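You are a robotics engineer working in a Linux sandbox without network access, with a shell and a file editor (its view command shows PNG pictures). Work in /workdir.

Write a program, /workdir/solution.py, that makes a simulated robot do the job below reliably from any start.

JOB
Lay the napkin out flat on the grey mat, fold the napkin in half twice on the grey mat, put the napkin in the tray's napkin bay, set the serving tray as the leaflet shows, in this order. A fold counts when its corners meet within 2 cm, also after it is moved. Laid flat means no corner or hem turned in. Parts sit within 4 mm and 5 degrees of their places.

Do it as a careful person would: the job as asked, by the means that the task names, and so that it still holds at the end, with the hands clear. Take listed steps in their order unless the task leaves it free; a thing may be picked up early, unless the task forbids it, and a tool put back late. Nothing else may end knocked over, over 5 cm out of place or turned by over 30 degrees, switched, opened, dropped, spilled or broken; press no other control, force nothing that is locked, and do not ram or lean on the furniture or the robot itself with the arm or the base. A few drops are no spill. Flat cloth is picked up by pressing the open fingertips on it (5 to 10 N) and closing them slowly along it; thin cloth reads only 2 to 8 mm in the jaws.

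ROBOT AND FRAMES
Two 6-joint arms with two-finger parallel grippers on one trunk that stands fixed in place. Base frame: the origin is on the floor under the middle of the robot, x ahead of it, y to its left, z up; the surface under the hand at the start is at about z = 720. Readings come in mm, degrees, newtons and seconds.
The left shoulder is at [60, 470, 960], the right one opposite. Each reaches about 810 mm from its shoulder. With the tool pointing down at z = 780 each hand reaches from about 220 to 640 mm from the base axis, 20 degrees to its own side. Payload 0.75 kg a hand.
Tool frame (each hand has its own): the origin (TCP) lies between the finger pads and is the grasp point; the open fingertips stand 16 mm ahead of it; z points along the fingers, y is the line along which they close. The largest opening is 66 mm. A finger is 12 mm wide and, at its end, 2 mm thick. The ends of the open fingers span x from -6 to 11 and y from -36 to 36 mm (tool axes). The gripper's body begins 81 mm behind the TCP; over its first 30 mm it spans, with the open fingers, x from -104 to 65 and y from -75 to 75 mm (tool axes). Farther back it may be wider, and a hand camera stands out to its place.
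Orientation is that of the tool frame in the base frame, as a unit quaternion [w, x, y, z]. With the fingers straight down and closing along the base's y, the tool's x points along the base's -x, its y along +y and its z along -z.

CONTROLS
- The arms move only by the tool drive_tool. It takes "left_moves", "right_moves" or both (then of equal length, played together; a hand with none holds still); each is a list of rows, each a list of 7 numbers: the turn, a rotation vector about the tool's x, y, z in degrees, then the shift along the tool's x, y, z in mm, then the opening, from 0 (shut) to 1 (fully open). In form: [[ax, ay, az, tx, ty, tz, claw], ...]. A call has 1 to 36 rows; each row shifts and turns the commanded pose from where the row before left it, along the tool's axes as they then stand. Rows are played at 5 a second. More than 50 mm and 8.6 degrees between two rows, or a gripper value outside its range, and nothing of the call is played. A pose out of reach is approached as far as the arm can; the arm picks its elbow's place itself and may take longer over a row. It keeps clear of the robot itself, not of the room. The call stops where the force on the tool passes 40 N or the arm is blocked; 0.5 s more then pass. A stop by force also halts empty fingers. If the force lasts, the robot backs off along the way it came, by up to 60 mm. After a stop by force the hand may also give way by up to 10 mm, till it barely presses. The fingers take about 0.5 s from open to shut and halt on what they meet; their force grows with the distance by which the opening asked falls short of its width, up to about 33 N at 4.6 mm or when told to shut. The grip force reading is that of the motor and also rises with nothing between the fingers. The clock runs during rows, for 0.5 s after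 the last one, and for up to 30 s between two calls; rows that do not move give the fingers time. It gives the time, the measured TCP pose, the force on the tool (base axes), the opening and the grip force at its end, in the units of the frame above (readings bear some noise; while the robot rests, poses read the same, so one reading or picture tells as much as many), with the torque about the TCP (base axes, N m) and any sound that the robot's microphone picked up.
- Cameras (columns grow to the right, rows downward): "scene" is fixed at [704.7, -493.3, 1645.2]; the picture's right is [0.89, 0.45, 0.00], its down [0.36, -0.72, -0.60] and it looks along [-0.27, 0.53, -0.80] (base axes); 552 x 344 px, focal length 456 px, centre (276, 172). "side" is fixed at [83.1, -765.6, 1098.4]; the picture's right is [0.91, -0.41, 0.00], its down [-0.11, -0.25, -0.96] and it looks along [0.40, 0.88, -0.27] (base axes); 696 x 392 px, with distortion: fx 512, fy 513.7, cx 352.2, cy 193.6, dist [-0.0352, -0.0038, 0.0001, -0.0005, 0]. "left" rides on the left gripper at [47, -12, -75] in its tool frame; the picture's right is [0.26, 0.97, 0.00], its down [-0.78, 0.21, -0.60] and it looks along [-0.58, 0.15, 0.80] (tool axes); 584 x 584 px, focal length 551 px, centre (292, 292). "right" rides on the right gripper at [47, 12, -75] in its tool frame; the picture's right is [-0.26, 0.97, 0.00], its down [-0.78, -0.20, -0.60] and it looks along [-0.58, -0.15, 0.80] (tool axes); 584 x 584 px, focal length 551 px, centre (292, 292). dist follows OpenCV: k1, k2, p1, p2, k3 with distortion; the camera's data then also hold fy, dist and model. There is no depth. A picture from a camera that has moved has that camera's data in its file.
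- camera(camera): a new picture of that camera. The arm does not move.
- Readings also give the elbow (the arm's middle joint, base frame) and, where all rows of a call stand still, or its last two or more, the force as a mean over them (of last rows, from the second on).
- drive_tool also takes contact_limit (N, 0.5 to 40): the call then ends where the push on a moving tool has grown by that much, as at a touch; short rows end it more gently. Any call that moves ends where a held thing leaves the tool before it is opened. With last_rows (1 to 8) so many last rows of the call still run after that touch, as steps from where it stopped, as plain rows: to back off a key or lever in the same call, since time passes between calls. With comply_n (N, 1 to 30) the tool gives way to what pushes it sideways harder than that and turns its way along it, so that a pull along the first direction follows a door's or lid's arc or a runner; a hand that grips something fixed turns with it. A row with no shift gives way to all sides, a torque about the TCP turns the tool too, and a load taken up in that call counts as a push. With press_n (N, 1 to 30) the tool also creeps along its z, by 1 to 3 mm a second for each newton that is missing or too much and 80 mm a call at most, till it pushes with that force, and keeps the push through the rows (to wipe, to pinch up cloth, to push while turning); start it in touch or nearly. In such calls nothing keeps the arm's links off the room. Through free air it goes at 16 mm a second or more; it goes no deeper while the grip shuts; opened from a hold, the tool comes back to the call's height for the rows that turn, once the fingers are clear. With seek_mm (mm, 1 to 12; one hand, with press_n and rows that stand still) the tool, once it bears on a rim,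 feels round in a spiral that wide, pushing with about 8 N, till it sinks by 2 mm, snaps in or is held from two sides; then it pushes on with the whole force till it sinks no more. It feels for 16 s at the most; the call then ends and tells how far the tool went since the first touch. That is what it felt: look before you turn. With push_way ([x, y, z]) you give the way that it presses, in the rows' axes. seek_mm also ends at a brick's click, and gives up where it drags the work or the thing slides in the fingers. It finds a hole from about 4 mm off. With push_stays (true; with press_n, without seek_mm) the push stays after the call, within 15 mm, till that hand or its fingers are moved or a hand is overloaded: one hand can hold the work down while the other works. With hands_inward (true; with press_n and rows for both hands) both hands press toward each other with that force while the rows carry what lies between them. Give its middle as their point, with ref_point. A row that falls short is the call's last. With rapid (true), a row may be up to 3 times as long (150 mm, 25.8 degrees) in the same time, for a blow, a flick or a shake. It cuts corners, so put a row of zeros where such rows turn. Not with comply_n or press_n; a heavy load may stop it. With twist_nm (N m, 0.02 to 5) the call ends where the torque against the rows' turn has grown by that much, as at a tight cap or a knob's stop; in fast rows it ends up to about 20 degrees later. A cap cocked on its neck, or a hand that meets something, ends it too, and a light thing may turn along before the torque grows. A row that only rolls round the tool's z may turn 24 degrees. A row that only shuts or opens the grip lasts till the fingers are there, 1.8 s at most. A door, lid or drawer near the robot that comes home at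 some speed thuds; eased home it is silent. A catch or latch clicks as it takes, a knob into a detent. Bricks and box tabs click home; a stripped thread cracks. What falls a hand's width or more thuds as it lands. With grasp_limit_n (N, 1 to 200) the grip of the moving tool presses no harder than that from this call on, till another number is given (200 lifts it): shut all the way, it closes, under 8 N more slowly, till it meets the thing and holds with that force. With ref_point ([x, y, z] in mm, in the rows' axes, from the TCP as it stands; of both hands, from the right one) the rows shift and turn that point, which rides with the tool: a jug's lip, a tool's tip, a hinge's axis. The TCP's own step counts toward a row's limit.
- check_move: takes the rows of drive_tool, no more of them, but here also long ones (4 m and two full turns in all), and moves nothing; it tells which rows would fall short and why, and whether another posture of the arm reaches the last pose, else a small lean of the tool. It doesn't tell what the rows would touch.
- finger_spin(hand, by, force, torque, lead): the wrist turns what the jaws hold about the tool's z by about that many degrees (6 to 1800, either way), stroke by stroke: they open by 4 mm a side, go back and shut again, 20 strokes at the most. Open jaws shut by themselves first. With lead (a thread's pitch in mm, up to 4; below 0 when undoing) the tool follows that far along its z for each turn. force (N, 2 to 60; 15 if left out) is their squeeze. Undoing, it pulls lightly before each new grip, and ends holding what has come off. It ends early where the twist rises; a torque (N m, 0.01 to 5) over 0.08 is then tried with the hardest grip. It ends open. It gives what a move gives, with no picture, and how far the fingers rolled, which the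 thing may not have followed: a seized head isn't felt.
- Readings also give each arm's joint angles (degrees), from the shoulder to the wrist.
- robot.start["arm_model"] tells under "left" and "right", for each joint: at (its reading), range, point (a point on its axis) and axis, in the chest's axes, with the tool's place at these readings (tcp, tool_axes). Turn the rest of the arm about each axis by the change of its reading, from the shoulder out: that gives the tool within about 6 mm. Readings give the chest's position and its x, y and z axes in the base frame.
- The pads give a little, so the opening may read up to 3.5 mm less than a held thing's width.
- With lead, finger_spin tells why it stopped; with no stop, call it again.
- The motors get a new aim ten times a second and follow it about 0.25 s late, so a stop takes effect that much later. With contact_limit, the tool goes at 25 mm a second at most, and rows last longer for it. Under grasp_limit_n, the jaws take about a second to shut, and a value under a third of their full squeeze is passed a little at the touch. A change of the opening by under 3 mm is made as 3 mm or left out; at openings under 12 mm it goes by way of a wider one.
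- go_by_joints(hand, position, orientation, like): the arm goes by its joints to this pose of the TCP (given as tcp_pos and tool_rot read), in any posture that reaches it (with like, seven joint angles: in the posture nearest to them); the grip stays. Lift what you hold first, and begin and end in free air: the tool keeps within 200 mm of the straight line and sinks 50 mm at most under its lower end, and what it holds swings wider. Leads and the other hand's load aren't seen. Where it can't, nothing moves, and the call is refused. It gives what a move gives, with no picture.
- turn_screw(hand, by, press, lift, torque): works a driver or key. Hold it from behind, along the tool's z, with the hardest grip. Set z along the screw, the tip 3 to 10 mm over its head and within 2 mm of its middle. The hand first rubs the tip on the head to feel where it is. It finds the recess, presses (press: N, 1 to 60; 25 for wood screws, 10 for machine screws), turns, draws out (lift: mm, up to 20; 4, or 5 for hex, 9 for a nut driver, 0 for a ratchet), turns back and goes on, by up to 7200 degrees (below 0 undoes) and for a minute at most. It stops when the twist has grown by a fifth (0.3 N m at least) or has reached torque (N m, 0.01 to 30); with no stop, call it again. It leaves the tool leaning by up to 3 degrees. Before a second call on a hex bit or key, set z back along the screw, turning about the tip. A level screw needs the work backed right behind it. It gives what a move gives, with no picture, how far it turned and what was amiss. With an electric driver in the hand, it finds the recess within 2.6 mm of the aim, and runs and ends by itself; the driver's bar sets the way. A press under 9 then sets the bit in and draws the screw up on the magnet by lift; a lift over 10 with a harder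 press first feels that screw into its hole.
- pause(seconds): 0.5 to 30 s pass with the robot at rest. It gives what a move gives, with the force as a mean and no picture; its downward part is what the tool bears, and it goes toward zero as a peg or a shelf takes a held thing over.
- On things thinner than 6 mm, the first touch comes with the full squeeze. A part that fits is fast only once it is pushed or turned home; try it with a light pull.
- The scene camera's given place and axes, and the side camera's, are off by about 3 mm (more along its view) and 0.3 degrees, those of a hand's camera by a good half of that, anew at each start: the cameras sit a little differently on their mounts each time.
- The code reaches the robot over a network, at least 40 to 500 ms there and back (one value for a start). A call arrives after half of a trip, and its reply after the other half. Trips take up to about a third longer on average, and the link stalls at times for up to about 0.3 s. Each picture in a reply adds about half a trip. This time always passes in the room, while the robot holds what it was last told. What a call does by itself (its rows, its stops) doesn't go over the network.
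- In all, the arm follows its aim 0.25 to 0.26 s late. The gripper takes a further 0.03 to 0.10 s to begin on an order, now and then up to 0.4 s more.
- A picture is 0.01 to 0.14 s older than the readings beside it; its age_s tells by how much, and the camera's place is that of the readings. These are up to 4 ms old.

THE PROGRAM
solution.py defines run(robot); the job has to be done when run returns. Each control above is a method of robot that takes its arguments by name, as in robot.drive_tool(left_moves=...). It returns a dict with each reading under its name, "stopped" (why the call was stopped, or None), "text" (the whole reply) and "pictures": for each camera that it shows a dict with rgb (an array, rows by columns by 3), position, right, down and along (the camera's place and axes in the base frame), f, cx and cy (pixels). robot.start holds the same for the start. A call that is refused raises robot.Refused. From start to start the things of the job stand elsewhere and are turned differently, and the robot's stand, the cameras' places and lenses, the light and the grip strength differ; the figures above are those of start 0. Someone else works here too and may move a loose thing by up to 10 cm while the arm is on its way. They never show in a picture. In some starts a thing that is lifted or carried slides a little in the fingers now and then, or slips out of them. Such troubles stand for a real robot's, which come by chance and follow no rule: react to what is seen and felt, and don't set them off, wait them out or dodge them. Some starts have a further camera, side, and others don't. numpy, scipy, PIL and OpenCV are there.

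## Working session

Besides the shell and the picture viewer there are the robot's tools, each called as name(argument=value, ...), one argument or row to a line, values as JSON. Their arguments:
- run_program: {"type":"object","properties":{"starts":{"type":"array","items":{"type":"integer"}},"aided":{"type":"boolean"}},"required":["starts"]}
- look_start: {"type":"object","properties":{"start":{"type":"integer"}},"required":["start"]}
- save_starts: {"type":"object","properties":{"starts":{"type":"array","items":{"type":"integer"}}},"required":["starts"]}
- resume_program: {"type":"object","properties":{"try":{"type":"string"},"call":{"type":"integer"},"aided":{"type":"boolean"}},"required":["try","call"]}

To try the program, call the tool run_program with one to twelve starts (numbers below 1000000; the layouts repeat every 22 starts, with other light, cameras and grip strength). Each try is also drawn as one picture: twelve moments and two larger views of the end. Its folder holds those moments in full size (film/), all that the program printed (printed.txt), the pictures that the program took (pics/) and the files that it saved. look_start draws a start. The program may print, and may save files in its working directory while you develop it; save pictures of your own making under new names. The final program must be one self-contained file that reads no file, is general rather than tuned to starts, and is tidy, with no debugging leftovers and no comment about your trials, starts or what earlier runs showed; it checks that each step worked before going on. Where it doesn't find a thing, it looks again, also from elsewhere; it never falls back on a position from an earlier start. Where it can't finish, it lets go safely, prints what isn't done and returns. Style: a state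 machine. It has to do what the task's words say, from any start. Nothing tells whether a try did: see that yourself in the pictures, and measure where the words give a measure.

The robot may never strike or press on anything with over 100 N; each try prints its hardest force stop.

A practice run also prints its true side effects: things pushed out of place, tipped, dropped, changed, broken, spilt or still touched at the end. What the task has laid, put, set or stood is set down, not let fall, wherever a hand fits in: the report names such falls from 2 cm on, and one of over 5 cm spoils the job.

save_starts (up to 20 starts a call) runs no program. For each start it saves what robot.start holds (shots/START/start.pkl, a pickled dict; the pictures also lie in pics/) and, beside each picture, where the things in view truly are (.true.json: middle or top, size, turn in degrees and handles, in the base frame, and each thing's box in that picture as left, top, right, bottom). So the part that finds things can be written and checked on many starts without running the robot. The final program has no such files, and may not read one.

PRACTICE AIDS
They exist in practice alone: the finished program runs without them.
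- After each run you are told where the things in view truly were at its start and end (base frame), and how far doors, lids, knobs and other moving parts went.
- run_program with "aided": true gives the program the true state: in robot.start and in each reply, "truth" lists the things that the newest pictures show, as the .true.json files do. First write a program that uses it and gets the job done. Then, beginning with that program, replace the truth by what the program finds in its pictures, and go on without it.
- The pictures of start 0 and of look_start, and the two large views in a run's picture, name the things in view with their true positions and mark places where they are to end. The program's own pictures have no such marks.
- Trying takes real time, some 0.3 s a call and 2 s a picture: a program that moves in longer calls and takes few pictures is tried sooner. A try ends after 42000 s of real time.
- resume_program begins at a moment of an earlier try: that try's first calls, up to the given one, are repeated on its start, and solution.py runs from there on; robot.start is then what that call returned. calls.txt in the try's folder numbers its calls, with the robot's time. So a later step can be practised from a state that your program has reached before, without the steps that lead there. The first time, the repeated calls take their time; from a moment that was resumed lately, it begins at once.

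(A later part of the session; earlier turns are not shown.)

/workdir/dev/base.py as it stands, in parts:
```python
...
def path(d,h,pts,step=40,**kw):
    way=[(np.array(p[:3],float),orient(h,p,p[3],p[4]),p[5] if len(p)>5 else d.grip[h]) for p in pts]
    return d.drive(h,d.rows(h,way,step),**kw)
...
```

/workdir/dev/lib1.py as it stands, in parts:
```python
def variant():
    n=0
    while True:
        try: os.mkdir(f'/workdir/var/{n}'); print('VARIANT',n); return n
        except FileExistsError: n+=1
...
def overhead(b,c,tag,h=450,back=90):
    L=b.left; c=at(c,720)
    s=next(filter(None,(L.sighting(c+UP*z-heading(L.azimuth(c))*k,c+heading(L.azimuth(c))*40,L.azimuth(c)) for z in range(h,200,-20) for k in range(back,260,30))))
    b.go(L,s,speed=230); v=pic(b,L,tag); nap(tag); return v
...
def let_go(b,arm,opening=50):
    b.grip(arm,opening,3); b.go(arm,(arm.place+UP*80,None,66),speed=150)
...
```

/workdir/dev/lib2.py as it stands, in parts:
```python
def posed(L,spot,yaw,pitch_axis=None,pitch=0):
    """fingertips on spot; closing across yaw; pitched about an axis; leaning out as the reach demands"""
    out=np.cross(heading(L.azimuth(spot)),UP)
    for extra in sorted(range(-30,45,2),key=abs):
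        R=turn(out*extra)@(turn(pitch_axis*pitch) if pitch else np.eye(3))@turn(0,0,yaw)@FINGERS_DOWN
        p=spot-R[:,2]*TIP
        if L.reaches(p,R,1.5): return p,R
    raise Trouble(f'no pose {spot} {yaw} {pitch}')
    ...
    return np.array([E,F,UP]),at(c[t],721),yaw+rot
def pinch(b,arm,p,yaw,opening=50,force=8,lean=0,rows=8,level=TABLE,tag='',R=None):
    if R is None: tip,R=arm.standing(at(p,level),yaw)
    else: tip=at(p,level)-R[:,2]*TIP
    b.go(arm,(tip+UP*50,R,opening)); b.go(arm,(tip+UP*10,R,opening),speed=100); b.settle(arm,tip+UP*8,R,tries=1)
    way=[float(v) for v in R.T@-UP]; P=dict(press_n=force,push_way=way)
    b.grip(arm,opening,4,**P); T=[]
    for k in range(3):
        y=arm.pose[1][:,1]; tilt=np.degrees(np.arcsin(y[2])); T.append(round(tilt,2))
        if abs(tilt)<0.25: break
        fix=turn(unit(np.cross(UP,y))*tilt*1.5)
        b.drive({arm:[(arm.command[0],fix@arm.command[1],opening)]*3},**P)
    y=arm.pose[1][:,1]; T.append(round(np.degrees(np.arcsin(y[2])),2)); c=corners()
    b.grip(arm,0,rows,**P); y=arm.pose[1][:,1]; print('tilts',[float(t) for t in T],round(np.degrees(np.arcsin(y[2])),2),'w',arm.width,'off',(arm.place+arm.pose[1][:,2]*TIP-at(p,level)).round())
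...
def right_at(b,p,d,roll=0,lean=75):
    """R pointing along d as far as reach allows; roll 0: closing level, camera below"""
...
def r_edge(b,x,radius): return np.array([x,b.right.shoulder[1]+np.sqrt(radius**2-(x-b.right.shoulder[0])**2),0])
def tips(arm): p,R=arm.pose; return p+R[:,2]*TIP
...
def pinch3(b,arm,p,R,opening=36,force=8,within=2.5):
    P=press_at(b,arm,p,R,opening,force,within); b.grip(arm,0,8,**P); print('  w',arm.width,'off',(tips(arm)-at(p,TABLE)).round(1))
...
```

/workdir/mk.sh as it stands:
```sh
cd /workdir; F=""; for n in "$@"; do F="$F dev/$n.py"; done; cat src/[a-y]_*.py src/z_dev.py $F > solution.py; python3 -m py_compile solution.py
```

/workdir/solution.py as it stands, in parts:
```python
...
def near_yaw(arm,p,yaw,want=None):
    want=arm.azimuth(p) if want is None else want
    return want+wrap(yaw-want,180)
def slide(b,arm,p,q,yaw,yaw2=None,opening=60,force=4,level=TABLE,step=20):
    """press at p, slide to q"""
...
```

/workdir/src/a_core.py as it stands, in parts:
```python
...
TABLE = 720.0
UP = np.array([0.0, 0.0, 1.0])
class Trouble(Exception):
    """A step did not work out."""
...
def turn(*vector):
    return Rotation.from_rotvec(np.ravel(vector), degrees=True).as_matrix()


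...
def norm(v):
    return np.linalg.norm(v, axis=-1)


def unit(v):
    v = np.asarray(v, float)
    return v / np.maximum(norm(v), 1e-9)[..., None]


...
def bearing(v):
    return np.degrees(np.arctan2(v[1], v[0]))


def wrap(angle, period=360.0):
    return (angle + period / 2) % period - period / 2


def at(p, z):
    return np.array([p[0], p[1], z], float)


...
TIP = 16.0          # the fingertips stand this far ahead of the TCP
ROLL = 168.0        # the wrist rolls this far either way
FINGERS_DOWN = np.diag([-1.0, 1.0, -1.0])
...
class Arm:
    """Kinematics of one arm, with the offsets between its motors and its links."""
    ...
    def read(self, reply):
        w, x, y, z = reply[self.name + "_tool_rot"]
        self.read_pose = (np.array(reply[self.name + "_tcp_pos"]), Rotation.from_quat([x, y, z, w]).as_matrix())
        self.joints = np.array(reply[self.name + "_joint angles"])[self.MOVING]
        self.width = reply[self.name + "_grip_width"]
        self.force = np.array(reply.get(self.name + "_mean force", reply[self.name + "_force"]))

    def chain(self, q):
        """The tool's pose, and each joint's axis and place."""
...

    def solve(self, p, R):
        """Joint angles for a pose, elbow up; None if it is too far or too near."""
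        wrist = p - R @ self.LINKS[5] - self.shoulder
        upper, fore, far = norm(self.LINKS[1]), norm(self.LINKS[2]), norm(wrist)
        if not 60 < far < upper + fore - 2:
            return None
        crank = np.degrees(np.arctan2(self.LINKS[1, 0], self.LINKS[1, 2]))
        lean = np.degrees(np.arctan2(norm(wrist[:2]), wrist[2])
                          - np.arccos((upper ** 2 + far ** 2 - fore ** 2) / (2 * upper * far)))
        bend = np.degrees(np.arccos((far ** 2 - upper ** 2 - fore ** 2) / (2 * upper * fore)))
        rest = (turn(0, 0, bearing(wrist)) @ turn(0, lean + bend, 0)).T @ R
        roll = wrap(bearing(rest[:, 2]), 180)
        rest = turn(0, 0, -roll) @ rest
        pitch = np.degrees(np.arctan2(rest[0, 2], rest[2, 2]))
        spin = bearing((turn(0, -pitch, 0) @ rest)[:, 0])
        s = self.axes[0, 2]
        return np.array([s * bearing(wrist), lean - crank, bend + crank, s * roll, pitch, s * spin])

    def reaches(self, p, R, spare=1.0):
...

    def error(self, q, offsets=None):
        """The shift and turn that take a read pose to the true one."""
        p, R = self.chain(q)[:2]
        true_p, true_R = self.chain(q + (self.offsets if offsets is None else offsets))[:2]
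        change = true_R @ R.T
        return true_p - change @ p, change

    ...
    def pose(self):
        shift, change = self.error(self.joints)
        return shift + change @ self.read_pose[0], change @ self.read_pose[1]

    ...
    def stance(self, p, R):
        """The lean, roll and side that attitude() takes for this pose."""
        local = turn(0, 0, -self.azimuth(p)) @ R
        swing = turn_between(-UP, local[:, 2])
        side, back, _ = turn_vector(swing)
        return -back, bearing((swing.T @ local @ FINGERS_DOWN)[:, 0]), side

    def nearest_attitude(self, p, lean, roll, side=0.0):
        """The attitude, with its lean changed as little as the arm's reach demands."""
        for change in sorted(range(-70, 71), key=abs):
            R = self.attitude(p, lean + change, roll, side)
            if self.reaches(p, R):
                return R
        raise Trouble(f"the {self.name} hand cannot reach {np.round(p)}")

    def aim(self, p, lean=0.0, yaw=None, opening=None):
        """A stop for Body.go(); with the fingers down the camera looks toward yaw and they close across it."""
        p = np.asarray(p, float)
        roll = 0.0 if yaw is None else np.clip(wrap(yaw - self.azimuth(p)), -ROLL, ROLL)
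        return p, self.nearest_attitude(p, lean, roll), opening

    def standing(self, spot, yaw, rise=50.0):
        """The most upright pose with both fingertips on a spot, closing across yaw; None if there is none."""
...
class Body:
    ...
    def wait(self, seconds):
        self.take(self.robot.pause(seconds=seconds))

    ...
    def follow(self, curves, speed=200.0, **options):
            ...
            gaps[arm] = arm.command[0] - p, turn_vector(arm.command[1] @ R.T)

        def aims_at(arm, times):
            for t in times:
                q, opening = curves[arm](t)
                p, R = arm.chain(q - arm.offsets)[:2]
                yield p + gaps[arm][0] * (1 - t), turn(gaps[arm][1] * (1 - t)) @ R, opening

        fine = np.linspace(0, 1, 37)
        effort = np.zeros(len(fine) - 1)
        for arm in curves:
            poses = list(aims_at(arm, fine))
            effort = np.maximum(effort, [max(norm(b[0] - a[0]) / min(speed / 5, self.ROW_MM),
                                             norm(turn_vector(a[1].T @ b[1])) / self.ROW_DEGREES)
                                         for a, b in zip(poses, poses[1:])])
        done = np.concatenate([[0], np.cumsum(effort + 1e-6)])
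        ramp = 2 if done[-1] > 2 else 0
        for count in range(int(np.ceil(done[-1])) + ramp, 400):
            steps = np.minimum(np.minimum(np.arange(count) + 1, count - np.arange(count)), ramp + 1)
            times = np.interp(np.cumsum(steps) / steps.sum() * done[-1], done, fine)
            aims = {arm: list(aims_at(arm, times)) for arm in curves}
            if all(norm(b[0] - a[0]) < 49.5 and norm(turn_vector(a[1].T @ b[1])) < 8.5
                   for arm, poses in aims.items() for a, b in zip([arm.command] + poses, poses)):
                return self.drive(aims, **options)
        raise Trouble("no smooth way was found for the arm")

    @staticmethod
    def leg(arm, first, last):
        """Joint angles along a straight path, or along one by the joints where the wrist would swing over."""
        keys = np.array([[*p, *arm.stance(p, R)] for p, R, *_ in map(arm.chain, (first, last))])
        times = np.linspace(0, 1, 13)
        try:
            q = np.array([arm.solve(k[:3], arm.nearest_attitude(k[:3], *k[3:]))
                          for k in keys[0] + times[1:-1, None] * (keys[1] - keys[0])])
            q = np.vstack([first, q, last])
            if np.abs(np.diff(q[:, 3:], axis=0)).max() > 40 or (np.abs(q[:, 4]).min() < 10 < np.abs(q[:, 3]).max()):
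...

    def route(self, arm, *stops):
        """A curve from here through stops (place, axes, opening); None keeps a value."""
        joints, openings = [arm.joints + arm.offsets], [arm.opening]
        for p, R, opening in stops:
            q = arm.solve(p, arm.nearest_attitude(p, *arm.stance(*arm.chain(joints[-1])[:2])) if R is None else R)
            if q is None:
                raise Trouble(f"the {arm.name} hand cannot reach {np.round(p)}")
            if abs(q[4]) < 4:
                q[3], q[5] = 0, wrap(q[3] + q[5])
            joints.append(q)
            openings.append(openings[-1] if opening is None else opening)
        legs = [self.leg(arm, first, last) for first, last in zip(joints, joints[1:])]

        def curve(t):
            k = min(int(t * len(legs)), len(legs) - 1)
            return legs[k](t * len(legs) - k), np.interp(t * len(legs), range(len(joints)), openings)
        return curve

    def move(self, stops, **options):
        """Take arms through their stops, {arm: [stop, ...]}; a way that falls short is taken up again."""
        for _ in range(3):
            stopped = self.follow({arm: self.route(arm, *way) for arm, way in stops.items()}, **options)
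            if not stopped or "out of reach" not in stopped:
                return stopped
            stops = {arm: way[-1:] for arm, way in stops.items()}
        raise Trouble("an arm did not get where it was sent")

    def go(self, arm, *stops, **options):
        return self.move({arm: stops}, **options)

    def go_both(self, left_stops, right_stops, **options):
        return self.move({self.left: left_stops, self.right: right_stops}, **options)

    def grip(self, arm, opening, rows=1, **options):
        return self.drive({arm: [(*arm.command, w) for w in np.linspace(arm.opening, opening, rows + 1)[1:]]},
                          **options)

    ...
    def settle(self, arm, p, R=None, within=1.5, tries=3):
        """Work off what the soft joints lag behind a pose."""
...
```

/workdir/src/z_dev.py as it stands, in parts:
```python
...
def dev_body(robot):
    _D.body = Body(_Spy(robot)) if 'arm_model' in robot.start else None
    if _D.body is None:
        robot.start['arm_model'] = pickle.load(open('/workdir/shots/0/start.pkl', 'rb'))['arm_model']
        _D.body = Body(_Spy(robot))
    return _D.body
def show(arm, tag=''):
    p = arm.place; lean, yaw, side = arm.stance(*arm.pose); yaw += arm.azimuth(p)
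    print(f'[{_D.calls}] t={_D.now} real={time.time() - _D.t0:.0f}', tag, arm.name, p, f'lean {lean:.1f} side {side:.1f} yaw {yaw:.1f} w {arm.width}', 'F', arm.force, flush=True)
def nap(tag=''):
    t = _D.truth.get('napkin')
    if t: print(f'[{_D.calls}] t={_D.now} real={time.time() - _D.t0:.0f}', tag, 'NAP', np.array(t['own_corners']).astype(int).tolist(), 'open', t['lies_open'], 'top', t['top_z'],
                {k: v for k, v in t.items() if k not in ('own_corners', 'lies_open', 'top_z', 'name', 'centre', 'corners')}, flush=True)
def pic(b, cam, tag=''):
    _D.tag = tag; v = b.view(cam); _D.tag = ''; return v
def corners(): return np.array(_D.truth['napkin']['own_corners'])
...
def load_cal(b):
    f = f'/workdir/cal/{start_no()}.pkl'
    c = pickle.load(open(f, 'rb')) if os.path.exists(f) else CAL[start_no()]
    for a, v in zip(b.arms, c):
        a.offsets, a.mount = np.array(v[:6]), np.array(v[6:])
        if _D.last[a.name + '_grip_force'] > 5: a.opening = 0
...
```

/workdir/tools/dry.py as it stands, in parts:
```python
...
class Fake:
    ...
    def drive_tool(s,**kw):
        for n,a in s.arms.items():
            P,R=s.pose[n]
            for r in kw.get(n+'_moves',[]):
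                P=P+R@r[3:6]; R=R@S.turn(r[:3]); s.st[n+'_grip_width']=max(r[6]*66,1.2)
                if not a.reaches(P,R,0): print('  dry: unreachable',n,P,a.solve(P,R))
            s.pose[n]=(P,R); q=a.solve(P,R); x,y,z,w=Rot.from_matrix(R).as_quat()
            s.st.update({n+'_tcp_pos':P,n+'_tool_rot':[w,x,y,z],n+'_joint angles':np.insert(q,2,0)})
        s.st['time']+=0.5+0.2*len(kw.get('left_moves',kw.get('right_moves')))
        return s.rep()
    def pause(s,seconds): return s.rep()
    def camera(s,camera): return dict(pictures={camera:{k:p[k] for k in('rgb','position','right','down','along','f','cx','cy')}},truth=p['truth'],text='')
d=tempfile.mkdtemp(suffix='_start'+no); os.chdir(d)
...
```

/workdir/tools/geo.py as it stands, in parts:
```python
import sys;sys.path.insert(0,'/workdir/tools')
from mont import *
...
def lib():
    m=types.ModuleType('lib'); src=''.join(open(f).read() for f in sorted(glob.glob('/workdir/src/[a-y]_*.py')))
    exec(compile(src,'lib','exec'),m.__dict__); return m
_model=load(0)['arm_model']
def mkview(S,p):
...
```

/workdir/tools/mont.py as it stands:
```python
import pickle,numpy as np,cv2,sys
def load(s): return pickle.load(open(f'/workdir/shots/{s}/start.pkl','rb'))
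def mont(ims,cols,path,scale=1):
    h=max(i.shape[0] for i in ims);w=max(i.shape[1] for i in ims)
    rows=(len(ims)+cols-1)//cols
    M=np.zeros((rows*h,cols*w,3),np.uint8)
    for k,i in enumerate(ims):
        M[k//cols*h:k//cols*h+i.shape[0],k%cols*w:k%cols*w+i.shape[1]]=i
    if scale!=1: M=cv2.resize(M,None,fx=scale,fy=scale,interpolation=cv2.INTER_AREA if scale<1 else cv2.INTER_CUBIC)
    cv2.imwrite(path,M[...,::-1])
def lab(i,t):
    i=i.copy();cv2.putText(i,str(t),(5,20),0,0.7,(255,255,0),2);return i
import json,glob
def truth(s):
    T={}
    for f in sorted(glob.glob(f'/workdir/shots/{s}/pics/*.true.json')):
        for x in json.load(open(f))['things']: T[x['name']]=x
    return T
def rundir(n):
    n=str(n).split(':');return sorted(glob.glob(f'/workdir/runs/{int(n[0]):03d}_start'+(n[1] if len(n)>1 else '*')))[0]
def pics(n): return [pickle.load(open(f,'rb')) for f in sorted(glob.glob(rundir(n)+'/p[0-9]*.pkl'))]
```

```bash
cd /workdir; python3 - <<'E'
s=open('src/a_core.py').read()
a=s.index('    @staticmethod\n    def leg(arm'); z=s.index('    def move(self, stops')
s=s[:a]+'''    def route(self, arm, *stops):
        """A curve from here through stops (place, axes, opening); None keeps a value."""
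        joints, openings = [arm.joints + arm.offsets], [arm.opening]
        for p, R, opening in stops:
            if R is None:
                R = arm.nearest_attitude(p, *arm.stance(*arm.chain(joints[-1])[:2]))
            joints += list(arm.line(joints[-1], p, R)[1:])
            openings.append(openings[-1] if opening is None else opening)
        table = np.column_stack([joints, np.interp(np.linspace(0, 1, len(joints)), np.linspace(0, 1, len(openings)), openings)])

        def curve(t):
            row = np.array([np.interp(t, np.linspace(0, 1, len(table)), column) for column in table.T])
            return row[:6], row[6]
        return curve

'''+s[z:]
s=s.replace('''    def error(self, q, offsets=None):''','''    def line(self, first, p, R):
        """Joint angles that take the TCP straight from a posture to a pose, without swinging the wrist over."""
        last = self.solve(p, R)
        if last is None:
            raise Trouble(f"the {self.name} hand cannot reach {np.round(p)}")
        ends = np.array([[*place, *self.stance(place, axes)] for place, axes in (self.chain(first)[:2], (p, R))])
        keys = np.linspace(*ends, 13)
        try:
            q = [first]
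            for key in keys[1:-1]:
                q.append(self.solve(key[:3], self.nearest_attitude(key[:3], *key[3:], spare=0.0), q[-1]))
            q = np.array(q + [self.solve(p, R, q[-1])])
            steps = np.abs(np.diff(q[:, 3:], axis=0))
            if (steps.max() < 40 and np.abs(q[:, 3]).max() < 140 and np.abs(q[:, 5]).max() < 174
                    and steps[np.abs(q[1:, 4]) < 8, 0].sum() < 6):
                return q
        except Trouble:
            pass
        if abs(last[4]) < 3:
            last[3], last[5] = first[3], np.clip(last[3] + last[5] - first[3], -ROLL, ROLL)
        q = np.linspace(first, last, 13)
        share = np.concatenate([[0], np.cumsum(np.clip(np.abs(q[1:, 4] + q[:-1, 4]) / 2 - 6, 0.01, 15))])
        rolled = first[3] + (last[3] - first[3]) * share / share[-1]
        q[:, 3], q[:, 5] = rolled, np.clip(q[:, 5] + q[:, 3] - rolled, -174, 174)
        for joints, key in zip(q[1:-1], keys[1:-1]):
            for _ in range(4):
                here, _, axes, places = self.chain(joints)
                step = np.linalg.lstsq(np.cross(axes[:3], here - places[:3]).T, key[:3] - here, rcond=0.05)[0]
                joints[:3] = np.clip(joints[:3] + np.clip(np.degrees(step), -15, 15), [-170, -100, 25], [170, 68, 153])
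        return q

    def error(self, q, offsets=None):''')
s=s.replace('''    def solve(self, p, R):
        """Joint angles for a pose, elbow up; None if it is too far or too near."""''','''    def solve(self, p, R, near=np.zeros(6)):
        """Joint angles for a pose, elbow up and forearm rolled as in near; None if it is too far or too near."""''')
s=s.replace('''        roll = wrap(bearing(rest[:, 2]), 180)
''','''        s = self.axes[0, 2]
        roll = s * near[3] + wrap(bearing(rest[:, 2]) - s * near[3], 180)
''').replace('''[:, 0])
        s = self.axes[0, 2]
        return np.array([s * bearing''','''[:, 0])
        return np.array([s * bearing''')
s=s.replace('def nearest_attitude(self, p, lean, roll, side=0.0):','def nearest_attitude(self, p, lean, roll, side=0.0, spare=1.0):').replace('''            if self.reaches(p, R):
                return R
        raise''','''            if self.reaches(p, R, spare):
                return R
        raise''')
s=s.replace('''        fine = np.linspace(0, 1, 37)
        effort = np.zeros(len(fine) - 1)
        for arm in curves:
            poses = list(aims_at(arm, fine))
''','''        fine = np.linspace(0, 1, 61)
        effort = np.zeros(len(fine) - 1)
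        for arm, curve in curves.items():
            poses = list(aims_at(arm, fine))
            effort = np.maximum(effort, np.abs(np.diff([curve(t)[0] for t in fine], axis=0)).max(1) / 14)
''')
open('src/a_core.py','w').write(s)
E
cat > dev/e29.py <<'E'
def run(robot):
    b=dev_body(robot); L,R=b.arms; load_cal(b); v=variant(); pic(b,'scene'); c=corners()
    m=(c[2]+c[3])/2; e=unit(at(c[3]-c[2],0)); d=np.cross(UP,e); d*=np.sign(d[1]); m=m+d*22
    pinch3(b,L,m-d*16,turn(0,0,bearing(d))@FINGERS_DOWN); pic(b,'scene'); c=corners(); print('sides',norm(c[2:,:2]-tips(L)[:2]))
    span=372-16-14-6
    def both(x,rad,zr,zl,roll,pitch):
        pr=at(r_edge(b,x,rad),zr); dz=zr+25-zl; pl=at(pr+[0,np.sqrt(span**2-dz**2),0],zl)
        return (*posed(L,pl,90,np.array([0,-1.,0]),pitch),None),(*right_at(b,pr,90,roll,72),None)
    S=[both(490,750,850,850,0,0),both(530,760,925,945,0,0)]; b.go_both([s[0] for s in S],[s[1] for s in S],speed=130); b.wait(1); pic(b,'scene','hang'); nap('hang'); print(L.joints,R.joints)
    k=(0,1)[v]
    S=[both(505,760,890,905,-10*k,5*k),both(425,750,845,815,-45*k,25*k),both(340,735,805,738,-70*k,35*k)]
    b.go_both([s[0] for s in S],[s[1] for s in S],speed=130); pic(b,'scene','laid'); nap('laid'); show(L); show(R); print(L.joints,R.joints)
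    b.grip(R,30,2); b.go(R,(R.place-R.pose[1][:,2]*70+UP*30,R.pose[1],None),R.aim((300,-50,950),60),speed=150); pic(b,'scene','dropped'); nap('dropped')
    b.go(L,(L.place+[60,170,3],L.pose[1],None),speed=100); b.grip(L,24,2); b.go(L,(L.place+[-25,0,20],None,None),(L.place+[-25,0,90],None,66),speed=120)
    overhead(b,(450,560),'strip',h=520,back=30)
E
sh mk.sh lib1 lib2 e29; rm -rf var; mkdir var; python3 tools/dry.py 59 -1 | cut -c1-200;  python3 tools/dry.py 59 -1 | cut -c1-200; rm -rf var; mkdir var
```

```text
VARIANT 0
press [([-2.5, 0.0, 7.0], [-2.5, 0.0], -0.0)]
  w 1.2 off [-2.5  0.   7. ]
sides [181.9 186.8]
[9] t=187.69999999999996 real=0 hang NAP [[533, 203, 741], [390, 201, 741], [287, 449, 721], [655, 468, 721]] open 0.68 top 854.0 {}
[ 1.  23.2 76.6 -0.4 79.9 92.6] [ 45.5  63.3  37.2  69.7  29.5 -78.8]
[11] t=190.99999999999997 real=0 laid NAP [[533, 203, 741], [390, 201, 741], [287, 449, 721], [655, 468, 721]] open 0.68 top 854.0 {}
[11] t=190.99999999999997 real=0  left [340.  532.8 754. ] lean 0.0 side -0.0 yaw 90.0 w 1.2 F [-4.3 -0.5 -5.4]
[11] t=190.99999999999997 real=0  right [337.1 210.5 807. ] lean 68.8 side 23.1 yaw 86.1 w 1.2 F [-1.5 -2.1  1.7]
[-12.4  19.  135.2  -0.4  25.6  79.2] [ 62.5  67.4  53.3 -67.4 -25.8  55.9]
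[14] t=194.99999999999997 real=0 dropped NAP [[533, 203, 741], [390, 201, 741], [287, 449, 721], [655, 468, 721]] open 0.68 top 854.0 {}
[19] t=203.79999999999998 real=0 strip NAP [[533, 203, 741], [390, 201, 741], [287, 449, 721], [655, 468, 721]] open 0.68 top 854.0 {}
VARIANT 1
press [([-2.5, 0.0, 7.0], [-2.5, 0.0], -0.0)]
  w 1.2 off [-2.5  0.   7. ]
sides [181.9 186.8]
[9] t=187.69999999999996 real=0 hang NAP [[533, 203, 741], [390, 201, 741], [287, 449, 721], [655, 468, 721]] open 0.68 top 854.0 {}
[ 1.  23.2 76.6 -0.4 79.9 92.6] [ 45.5  63.3  37.2  69.7  29.5 -78.8]
[11] t=192.39999999999995 real=0 laid NAP [[533, 203, 741], [390, 201, 741], [287, 449, 721], [655, 468, 721]] open 0.68 top 854.0 {}
[11] t=192.39999999999995 real=0  left [333.7 533.4 752.7] lean 22.2 side -7.6 yaw 90.8 w 1.2 F [-4.3 -0.5 -5.4]
[11] t=192.39999999999995 real=0  right [340.  209.6 805. ] lean 68.5 side 22.1 yaw 155.5 w 1.2 F [-1.5 -2.1  1.7]
[-20.   16.7 151.4 -48.1 -14.  121.2] [ 62.5  67.4  53.3 -67.4 -24.7 -14.1]
[14] t=196.99999999999994 real=0 dropped NAP [[533, 203, 741], [390, 201, 741], [287, 449, 721], [655, 468, 721]] open 0.68 top 854.0 {}
[19] t=206.59999999999997 real=0 strip NAP [[533, 203, 741], [390, 201, 741], [287, 449, 721], [655, 468, 721]] open 0.68 top 854.0 {}
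```

```bash
cd /workdir; cat > /tmp/t.py <<'E'
import sys;sys.path.insert(0,'/workdir/tools')
from geo import *
S=lib(); exec(open('dev/lib2.py').read().replace('level=TABLE','level=720'),S.__dict__)
p=pics('59')[-1]; st=dict(p['read']); st['arm_model']=load(0)['arm_model']
class B: pass
b=B(); R=b.right=S.Arm('right',st); q=R.joints
for x,rad,z,roll in ((490,750,850,0),(530,760,925,0),(505,760,890,-10),(425,750,845,-45),(340,735,805,-70)):
    P,A=S.right_at(b,S.at(S.r_edge(b,x,rad),z),90,roll,72); print(R.stance(P,A)); Q=R.line(q,P,A); print(Q[::4].round()); q=Q[-1]
E
python3 /tmp/t.py
```

```text
(np.float64(67.22490143667815), np.float64(20.98420458365907), np.float64(25.78396065054606))
[[ 53.  66.  52. -63. -19.  55.]
 [ 51.  66.  51. -73. -21.  63.]
 [ 50.  66.  49. -80. -24.  70.]
 [ 48.  66.  46. -86. -26.  76.]]
(np.float64(66.31811092253102), np.float64(22.914798057195554), np.float64(28.034053643147555))
[[  48.   66.   46.  -86.  -26.   76.]
 [  47.   65.   44.  -93.  -27.   83.]
 [  46.   64.   42. -100.  -28.   91.]
 [  45.   63.   38. -108.  -30.  100.]]
(np.float64(66.99074246856947), np.float64(31.498528753290966), np.float64(26.386368137919355))
[[  45.   63.   38. -108.  -30.  100.]
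 [  46.   64.   39. -105.  -29.   94.]
 [  46.   64.   39. -102.  -28.   88.]
 [  47.   65.   40. -100.  -27.   82.]]
(np.float64(63.37737952350141), np.float64(68.29038493213355), np.float64(27.282004411957466))
[[  47.   65.   40. -100.  -27.   82.]
 [  49.   66.   42.  -98.  -28.   67.]
 [  51.   67.   42.  -98.  -28.   54.]
 [  54.   68.   42.  -98.  -29.   42.]]
(np.float64(68.51193620990261), np.float64(87.90740557383812), np.float64(22.13853194704277))
[[ 54.  68.  42. -98. -29.  42.]
 [ 56.  67.  47. -87. -27.  23.]
 [ 59.  67.  51. -75. -25.   3.]
 [ 62.  67.  54. -65. -25. -15.]]
```

```bash
cd /workdir; python3 - <<'E'
s=open('tools/dry.py').read()
s=s.replace("P,R=s.pose[n]\n","P,R=s.pose[n]; q=np.array(s.st[n+'_joint angles'])[a.MOVING]\n").replace("a.solve(P,R))\n","a.solve(P,R))\n                q2=a.solve(P,R,q)\n                if q2 is not None:\n                    if abs(q2-q).max()>30: print('  dry: jump',n,q,q2)\n                    q=q2\n").replace(" q=a.solve(P,R); x,y"," x,y")
open('tools/dry.py','w').write(s)
E
python3 tools/dry.py 59 -1 | grep -i -e dry -e error;  python3 tools/dry.py 59 -1 | grep -i -e dry -e error; rm -rf var; mkdir var
```

```text
(no output)
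```

resume_program(
  try="059_start10",
  call=97,
  aided=true,
)

```text
start 10: the program ran to its end; ended at 213 s after 20 calls; force stops 0; side effects: none; picture: runs/063_start10/film.png
truly, at the start (base frame, mm): napkin middle [393.0, 200.0, 747.0], its own corners [[318.0, 310.0, 727.0], [327.0, 138.0, 727.0], [386.0, 191.0, 797.0], [496.0, 282.0, 727.0]], 21% lying open; grey mat top [518.0, 570.0, 720.0], turned -90.0 degrees; tray's napkin bay top [384.0, 209.0, 726.0], turned -98.0 degrees; serving tray middle [423.0, 203.0, 730.0], turned -98.0 degrees; oil cruet middle [350.0, -143.0, 767.0], turned 151.0 degrees; yellow stopper middle [411.0, -47.0, 733.0], turned -2.0 degrees; salt pot middle [269.0, -73.0, 743.0], turned 100.0 degrees; blue lid middle [573.0, -166.0, 732.0], turned -26.0 degrees; oregano pot middle [427.0, -177.0, 743.0], turned 14.0 degrees; green lid middle [478.0, -9.0, 732.0], turned 55.0 degrees; pepper pot middle [255.0, -151.0, 743.0], turned -120.0 degrees; black lid middle [566.0, -64.0, 732.0], turned -8.0 degrees; brown carton back wall middle [368.0, -665.0, 731.0], turned to 178.0 degrees (shut 90.0, open 0.0); brown carton back top flap middle [454.0, -665.0, 731.0], turned to 0.0 degrees (shut 90.0, open 0.0); brown carton right wall middle [368.0, -700.0, 724.0], turned to 2.0 degrees (shut 90.0, open 0.0); brown carton back bottom flap middle [281.0, -665.0, 731.0], turned to 0.0 degrees (shut 90.0, open 0.0)
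truly, at the end (base frame, mm): napkin middle [393.0, 522.0, 724.0], its own corners [[378.0, 341.0, 762.0], [373.0, 337.0, 739.0], [542.0, 652.0, 721.0], [557.0, 636.0, 721.0]], 48% lying open; grey mat top [518.0, 570.0, 720.0], turned -90.0 degrees; tray's napkin bay top [384.0, 209.0, 726.0], turned -98.0 degrees; serving tray middle [423.0, 203.0, 730.0], turned -98.0 degrees; oil cruet middle [350.0, -143.0, 767.0], turned 151.0 degrees; yellow stopper middle [411.0, -47.0, 733.0], turned -2.0 degrees; salt pot middle [269.0, -73.0, 743.0], turned 100.0 degrees; blue lid middle [573.0, -166.0, 732.0], turned -26.0 degrees; oregano pot middle [427.0, -177.0, 743.0], turned 14.0 degrees; green lid middle [478.0, -9.0, 732.0], turned 55.0 degrees; pepper pot middle [255.0, -151.0, 743.0], turned -120.0 degrees; black lid middle [566.0, -64.0, 732.0], turned -8.0 degrees; olive oil tin middle [312.0, -325.0, 740.0], turned 0.0 degrees; caper jar middle [443.0, -325.0, 753.0], turned -90.0 degrees; sea salt box middle [533.0, -320.0, 740.0], turned -86.0 degrees
truly, parts that move: brown carton back wall turns from 90 (shut) to 0 (open) degrees: 178 at the start, 178 to 178 on the way, 178 at the end; brown carton back top flap turns from 90 (shut) to 0 (open) degrees: 0 at the start, 0 to 0 on the way, 0 at the end; brown carton right wall turns from 90 (shut) to 0 (open) degrees: 2 at the start, 2 to 2 on the way, 2 at the end; brown carton back bottom flap turns from 90 (shut) to 0 (open) degrees: 0 at the start, 0 to 0 on the way, 0 at the end
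VARIANT 0
press [([-3.0, -0.3, 5.6], [-1.7, -0.2], -0.33)]
  w 1.7 off [-1.  -0.4  1. ]
sides [168.9 177.3]
[10] t=193.7 real=54 hang NAP [[508, 126, 760], [491, 144, 758], [518, 489, 768], [535, 484, 761]] open 0.09 top 941.0 {}
[ 1.1 23.6 78.  -0.4 79.1 92.7] [  46.1   65.6   36.6 -110.6  -29.6  101.6]
[12] t=197.3 real=67 laid NAP [[425, 162, 734], [413, 184, 727], [495, 522, 721], [513, 508, 721]] open 0.38 top 849.0 {}
[12] t=197.3 real=67  left [341.3 532.4 751.5] lean 0.1 side -0.0 yaw 90.2 w 1.7 F [ 1.5 -0.7  3.3]
[12] t=197.3 real=67  right [340.9 210.5 811.9] lean 69.0 side 22.4 yaw 86.0 w 2.0 F [1.8 1.4 2.3]
[-12.3  19.6 134.9  -0.3  25.1  79.3] [ 62.5  67.   53.1 -67.7 -24.8  55.9]
[15] t=202.1 real=84 dropped NAP [[428, 164, 730], [415, 184, 726], [494, 523, 721], [513, 509, 721]] open 0.47 top 752.0 {}
[20] t=212.6 real=108 strip NAP [[378, 341, 762], [373, 337, 739], [542, 652, 721], [557, 636, 721]] open 0.48 top 762.0 {}
```

resume_program(
  try="059_start10",
  call=97,
  aided=true,
)

```text
start 10: the program ran to its end; ended at 218 s after 20 calls; force stops 0; side effects: none; picture: runs/064_start10/film.png
truly, at the start (base frame, mm): napkin middle [393.0, 200.0, 747.0], its own corners [[318.0, 310.0, 727.0], [327.0, 138.0, 727.0], [386.0, 191.0, 797.0], [496.0, 282.0, 727.0]], 21% lying open; grey mat top [518.0, 570.0, 720.0], turned -90.0 degrees; tray's napkin bay top [384.0, 209.0, 726.0], turned -98.0 degrees; serving tray middle [423.0, 203.0, 730.0], turned -98.0 degrees; oil cruet middle [350.0, -143.0, 767.0], turned 151.0 degrees; yellow stopper middle [411.0, -47.0, 733.0], turned -2.0 degrees; salt pot middle [269.0, -73.0, 743.0], turned 100.0 degrees; blue lid middle [573.0, -166.0, 732.0], turned -26.0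 degrees; oregano pot middle [427.0, -177.0, 743.0], turned 14.0 degrees; green lid middle [478.0, -9.0, 732.0], turned 55.0 degrees; pepper pot middle [255.0, -151.0, 743.0], turned -120.0 degrees; black lid middle [566.0, -64.0, 732.0], turned -8.0 degrees; brown carton back wall middle [368.0, -665.0, 731.0], turned to 178.0 degrees (shut 90.0, open 0.0); brown carton back top flap middle [454.0, -665.0, 731.0], turned to 0.0 degrees (shut 90.0, open 0.0); brown carton right wall middle [368.0, -700.0, 724.0], turned to 2.0 degrees (shut 90.0, open 0.0); brown carton back bottom flap middle [281.0, -665.0, 731.0], turned to 0.0 degrees (shut 90.0, open 0.0)
truly, at the end (base frame, mm): napkin middle [390.0, 522.0, 724.0], its own corners [[377.0, 342.0, 761.0], [375.0, 336.0, 739.0], [503.0, 658.0, 721.0], [552.0, 644.0, 721.0]], 47% lying open; grey mat top [518.0, 570.0, 720.0], turned -90.0 degrees; tray's napkin bay top [384.0, 209.0, 726.0], turned -98.0 degrees; serving tray middle [423.0, 203.0, 730.0], turned -98.0 degrees; oil cruet middle [350.0, -143.0, 767.0], turned 151.0 degrees; yellow stopper middle [411.0, -47.0, 733.0], turned -2.0 degrees; salt pot middle [269.0, -73.0, 743.0], turned 100.0 degrees; blue lid middle [573.0, -166.0, 732.0], turned -26.0 degrees; oregano pot middle [427.0, -177.0, 743.0], turned 14.0 degrees; green lid middle [478.0, -9.0, 732.0], turned 55.0 degrees; pepper pot middle [255.0, -151.0, 743.0], turned -120.0 degrees; black lid middle [566.0, -64.0, 732.0], turned -8.0 degrees; olive oil tin middle [312.0, -325.0, 740.0], turned 0.0 degrees; caper jar middle [443.0, -325.0, 753.0], turned -90.0 degrees; sea salt box middle [533.0, -320.0, 740.0], turned -86.0 degrees
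truly, parts that move: brown carton back wall turns from 90 (shut) to 0 (open) degrees: 178 at the start, 178 to 178 on the way, 178 at the end; brown carton back top flap turns from 90 (shut) to 0 (open) degrees: 0 at the start, 0 to 0 on the way, 0 at the end; brown carton right wall turns from 90 (shut) to 0 (open) degrees: 2 at the start, 2 to 2 on the way, 2 at the end; brown carton back bottom flap turns from 90 (shut) to 0 (open) degrees: 0 at the start, 0 to 0 on the way, 0 at the end
VARIANT 1
press [([-3.0, -0.5, 6.0], [-2.2, -0.6], -0.24)]
  w 2.5 off [-1.6 -0.6  1. ]
sides [169.3 178. ]
[10] t=197.4 real=73 hang NAP [[508, 125, 763], [491, 144, 760], [516, 492, 771], [541, 479, 762]] open 0.09 top 942.0 {}
[ 1.2 23.5 77.8 -0.4 79.3 92.6] [  46.    65.6   36.2 -111.1  -30.1  102.4]
[12] t=201.4 real=90 laid NAP [[432, 169, 730], [429, 189, 727], [463, 528, 721], [513, 524, 721]] open 0.42 top 828.0 {}
[12] t=201.4 real=90  left [333.8 533.9 750.5] lean 22.0 side -7.4 yaw 90.8 w 1.7 F [ 0.7 -0.7  2.5]
[12] t=201.4 real=90  right [339.9 211.5 811.2] lean 68.9 side 22.6 yaw 156.2 w 2.0 F [0.5 1.5 2.2]
[-19.8  17.4 151.1 -46.4 -14.  119.6] [ 62.5  67.3  52.6 -68.3 -24.9 -13.5]
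[15] t=206.9 real=112 dropped NAP [[438, 170, 730], [430, 190, 727], [462, 528, 721], [512, 525, 721]] open 0.47 top 748.0 {}
[20] t=218.0 real=142 strip NAP [[377, 342, 761], [375, 336, 739], [503, 658, 721], [552, 644, 721]] open 0.47 top 761.0 {}
```

```bash
cd /workdir; python3 tools/tag.py "[63,64]" "['hang','laid','dropped','strip']" 330 "(200,760,150,760)" 4
```

```text
(no output)
```

View /workdir/view/m.png

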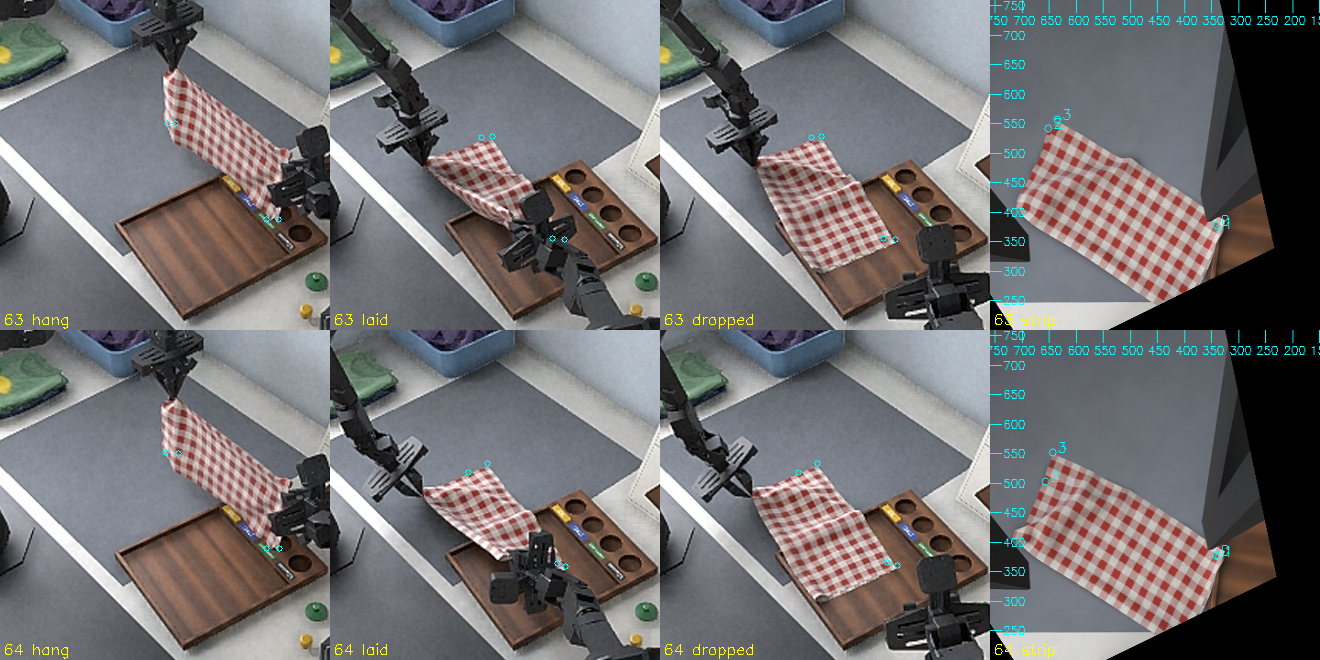

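```bash
cd /workdir; cat > /tmp/t.py <<'E'
import numpy as np
np.set_printoptions(suppress=True,precision=0)
def sim(A,ang,path,rho=110):
    # A grip; crease along ang (from tail to grip); open edge on the right-hand side
    def fr(a): u=np.array([np.cos(a),np.sin(a)]); return u,np.array([u[1],-u[0]])
    a=np.radians(ang); A=np.array(A,float)
    for q in path:
        q=np.array(q,float); n=int(np.linalg.norm(q-A)/2); st=(q-A)/n; xm=1e9
        for _ in range(n):
            u,w=fr(a); r=170*u-93*w; a+=(r[0]*st[1]-r[1]*st[0])/(r@r+rho**2); A=A+st; xm=min(xm,(A-356*u)[0])
        print(q,'ang',round(np.degrees(a)),'corners',A+16*u,A+16*u+186*w,A-356*u,A-356*u+186*w,'xmin',round(xm))
sim((341,532),90,[(400,702)])
sim((341,532),90,[(480,680),(640,640)])
sim((341,532),90,[(640,640)])
sim((440,520),90,[(500,720),(640,640)])
E
python3 /tmp/t.py; grep -n '' runs/063_start10/calls.txt | sed -n '108,118p' | cut -c1-120
```

```text
[400. 702.] ang 67 corners [406. 717.] [578. 644.] [261. 374.] [433. 302.] xmin 261
[480. 680.] ang 54 corners [489. 693.] [641. 585.] [274. 390.] [426. 282.] xmin 274
[640. 640.] ang 19 corners [655. 645.] [716. 470.] [304. 523.] [365. 347.] xmin 271
[640. 640.] ang 28 corners [654. 648.] [743. 485.] [328. 469.] [417. 306.] xmin 289
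[500. 720.] ang 66 corners [507. 735.] [676. 658.] [353. 396.] [523. 319.] xmin 353
[640. 640.] ang 32 corners [654. 649.] [753. 491.] [339. 451.] [438. 293.] xmin 337
108:108 197.3 s drive_tool
109:109 197.4 s camera
110:110 198.8 s drive_tool
111:111 202.1 s drive_tool
112:112 202.2 s camera
113:113 205.2 s drive_tool
114:114 207.4 s drive_tool
115:115 209.4 s drive_tool
116:116 212.6 s drive_tool
117:117 212.7 s camera
```

```bash
cd /workdir; cat > dev/e30.py <<'E'
def run(robot):
    b=dev_body(robot); L,R=b.arms; load_cal(b)
    S=[(*posed(L,np.array(p,float),yaw),None) for p,yaw in (((400,620,736),80),((470,700,734),60),((560,700,733),40),((630,660,733),20))]
    b.go(L,*S,speed=100); pic(b,'scene','dragged'); b.grip(L,24,2); b.go(L,(L.place+[0,10,25],None,None),(L.place+[0,10,90],None,66),speed=120)
    overhead(b,(490,520),'strip',h=520,back=30); c=corners(); M=c.mean(0); u=unit(at(c[2]+c[3]-c[0]-c[1],0)); w=np.cross(UP,u)
    p=M-u*140+w*90
    slide(b,L,p,p+[-40,90,0],near_yaw(L,p,bearing(u)))
    overhead(b,(470,560),'slid',h=520,back=30)
E
cat > go.sh <<'E'
cd /workdir; sh mk.sh lib1 lib2 $1; rm -rf var; mkdir var
for i in $(seq 1 ${4:-1}); do python3 tools/dry.py $2 $3 2>&1 | grep -i -e 'dry:' -e error -e Trouble -e 'solution.py", line' | cut -c1-200 | head -8; done; rm -rf var; mkdir var
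E
sh go.sh e30 63 -2
```

```text
(no output)
```

resume_program(
  try="063_start10",
  call=112,
  aided=true,
)

```text
start 10: the program ran to its end; ended at 227 s after 13 calls; force stops 0; side effects: none; picture: runs/065_start10/film.png
truly, at the start (base frame, mm): napkin middle [393.0, 200.0, 747.0], its own corners [[318.0, 310.0, 727.0], [327.0, 138.0, 727.0], [386.0, 191.0, 797.0], [496.0, 282.0, 727.0]], 21% lying open; grey mat top [518.0, 570.0, 720.0], turned -90.0 degrees; tray's napkin bay top [384.0, 209.0, 726.0], turned -98.0 degrees; serving tray middle [423.0, 203.0, 730.0], turned -98.0 degrees; oil cruet middle [350.0, -143.0, 767.0], turned 151.0 degrees; yellow stopper middle [411.0, -47.0, 733.0], turned -2.0 degrees; salt pot middle [269.0, -73.0, 743.0], turned 100.0 degrees; blue lid middle [573.0, -166.0, 732.0], turned -26.0 degrees; oregano pot middle [427.0, -177.0, 743.0], turned 14.0 degrees; green lid middle [478.0, -9.0, 732.0], turned 55.0 degrees; pepper pot middle [255.0, -151.0, 743.0], turned -120.0 degrees; black lid middle [566.0, -64.0, 732.0], turned -8.0 degrees; brown carton back wall middle [368.0, -665.0, 731.0], turned to 178.0 degrees (shut 90.0, open 0.0); brown carton back top flap middle [454.0, -665.0, 731.0], turned to 0.0 degrees (shut 90.0, open 0.0); brown carton right wall middle [368.0, -700.0, 724.0], turned to 2.0 degrees (shut 90.0, open 0.0); brown carton back bottom flap middle [281.0, -665.0, 731.0], turned to 0.0 degrees (shut 90.0, open 0.0)
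truly, at the end (base frame, mm): napkin middle [449.0, 597.0, 723.0], its own corners [[263.0, 515.0, 723.0], [265.0, 512.0, 721.0], [636.0, 522.0, 721.0], [631.0, 502.0, 721.0]], 48% lying open; grey mat top [518.0, 570.0, 720.0], turned -90.0 degrees; tray's napkin bay top [384.0, 209.0, 726.0], turned -98.0 degrees; serving tray middle [423.0, 203.0, 730.0], turned -98.0 degrees; oil cruet middle [350.0, -143.0, 767.0], turned 151.0 degrees; yellow stopper middle [411.0, -47.0, 733.0], turned -2.0 degrees; salt pot middle [269.0, -73.0, 743.0], turned 100.0 degrees; blue lid middle [573.0, -166.0, 732.0], turned -26.0 degrees; oregano pot middle [427.0, -177.0, 743.0], turned 14.0 degrees; green lid middle [478.0, -9.0, 732.0], turned 55.0 degrees; pepper pot middle [255.0, -151.0, 743.0], turned -120.0 degrees; black lid middle [566.0, -64.0, 732.0], turned -8.0 degrees; olive oil tin middle [312.0, -325.0, 740.0], turned 0.0 degrees; caper jar middle [443.0, -325.0, 753.0], turned -90.0 degrees; sea salt box middle [533.0, -320.0, 740.0], turned -86.0 degrees
truly, parts that move: brown carton back wall turns from 90 (shut) to 0 (open) degrees: 178 at the start, 178 to 178 on the way, 178 at the end; brown carton back top flap turns from 90 (shut) to 0 (open) degrees: 0 at the start, 0 to 0 on the way, 0 at the end; brown carton right wall turns from 90 (shut) to 0 (open) degrees: 2 at the start, 2 to 2 on the way, 2 at the end; brown carton back bottom flap turns from 90 (shut) to 0 (open) degrees: 0 at the start, 0 to 0 on the way, 0 at the end
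[6] t=214.8 real=37 strip NAP [[318, 433, 724], [319, 431, 721], [677, 532, 721], [678, 506, 721]] open 0.47 top 748.0 {}
[9] t=221.0 real=44 pressed left [338.3 530.  739.2] lean -0.1 side -0.1 yaw 13.6 w 59.9 F [-0.1 -0.2  3.1]
[10] t=223.1 real=50 slid left [303.2 617.3 737.6] lean 0.4 side -0.2 yaw 13.2 w 59.6 F [-2.1 -3.8  9.5]
[13] t=226.7 real=55 slid NAP [[263, 515, 723], [265, 512, 721], [636, 522, 721], [631, 502, 721]] open 0.48 top 746.0 {}
```

```bash
cd /workdir; python3 tools/tag.py "[65]" "['dragged','strip','slid']" 460 "(200,760,250,810)" 4
```

```text
(no output)
```

View /workdir/view/m.png

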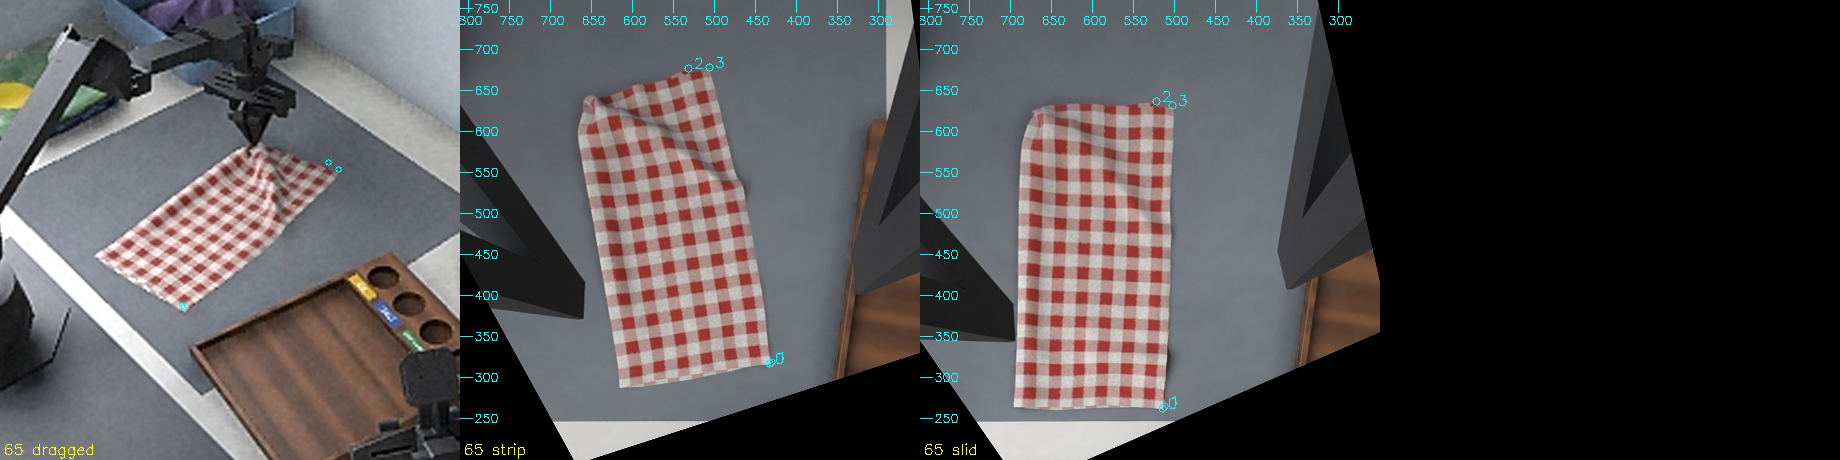

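```bash
cd /workdir; cat > dev/e31.py <<'E'
def run(robot):
    b=dev_body(robot); L,R=b.arms; load_cal(b); v=variant(); pic(b,'scene'); c=corners().astype(float)
    k0=(c[0]+c[1])/2; k1=(c[2]+c[3])/2; u=unit(at(k1-k0,0)); w=np.cross(UP,u); M=(k0+k1)/2
    if v==0:
        p=k0+w*90+u*16; q=k1+w*98-u*16; yaw=near_yaw(L,p,bearing(u))
        pinch3(b,L,p,L.standing(at(p,720),yaw)[1])
        S=[(*posed(L,at(p+(q-p)*s,720+z),yaw,-w,pt),None) for s,z,pt in ((0.06,50,0),(0.2,100,0),(0.5,120,10),(0.8,80,20),(0.95,40,30),(1,16,30))]
        b.go(L,*S[:3],speed=110); pic(b,'scene','a'); b.go(L,*S[3:],speed=110); pic(b,'scene','b'); let_go(b,L,30)
    if v==1:
        p=M+w*85; yaw=bearing(-w)
        pinch3(b,L,p,L.standing(at(p,720),yaw)[1])
        b.go(L,(L.place+UP*215,L.pose[1],None),speed=110); pic(b,'scene','a')
        b.go(L,(L.place+u*40-UP*60,L.pose[1],None),(L.place+u*190-UP*200,L.pose[1],None),speed=110); pic(b,'scene','b'); let_go(b,L,30)
    if v==2:
        p=M+w*20; yaw=bearing(-w)
        pinch3(b,L,p,turn(0,0,yaw)@turn(0,-15,0)@FINGERS_DOWN); pic(b,'scene'); c=corners(); print('sides',norm(c[:,:2]-tips(L)[:2]))
        H=at(r_edge(b,350,750),846); A=turn(0,0,-90)@turn(0,-35,0)@FINGERS_DOWN; g=H-UP*22; gp,gR=right_at(b,g,90,lean=72); z=gR[:,2]; print('H',H)
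        A0=L.pose[1]; o=A0[:,2]*TIP; B=turn(0,0,-90)@turn(0,-15,0)@FINGERS_DOWN
        way=[(at(p,745)-o,A0,None),(at(H+[0,170,0],760)-o,B,None),(at(H,762)-o,B,None)]
        b.go_both(way+[(H-A[:,2]*TIP,A,None)],[(g-z*150,gR,66),(g-z*130,gR,66),(g-z*110,gR,66),(g-z*90,gR,66)],speed=110)
        b.settle(L,H-A[:,2]*TIP,tries=1); g=tips(L)-UP*20; pic(b,'scene','a')
        b.go(R,(g-z*8,gR,66),speed=100); b.settle(R,g-z*3,tries=1); pic(b,R,'b'); b.grip(R,0,2); show(R,'taken')
        b.grip(L,40,2); b.go(L,(L.place+UP*60+[0,40,0],None,66))
    overhead(b,(450,560) if v<2 else (380,350),'end',h=480,back=30)
E
sh go.sh e31 65 -1 3
```

```text
(no output)
```

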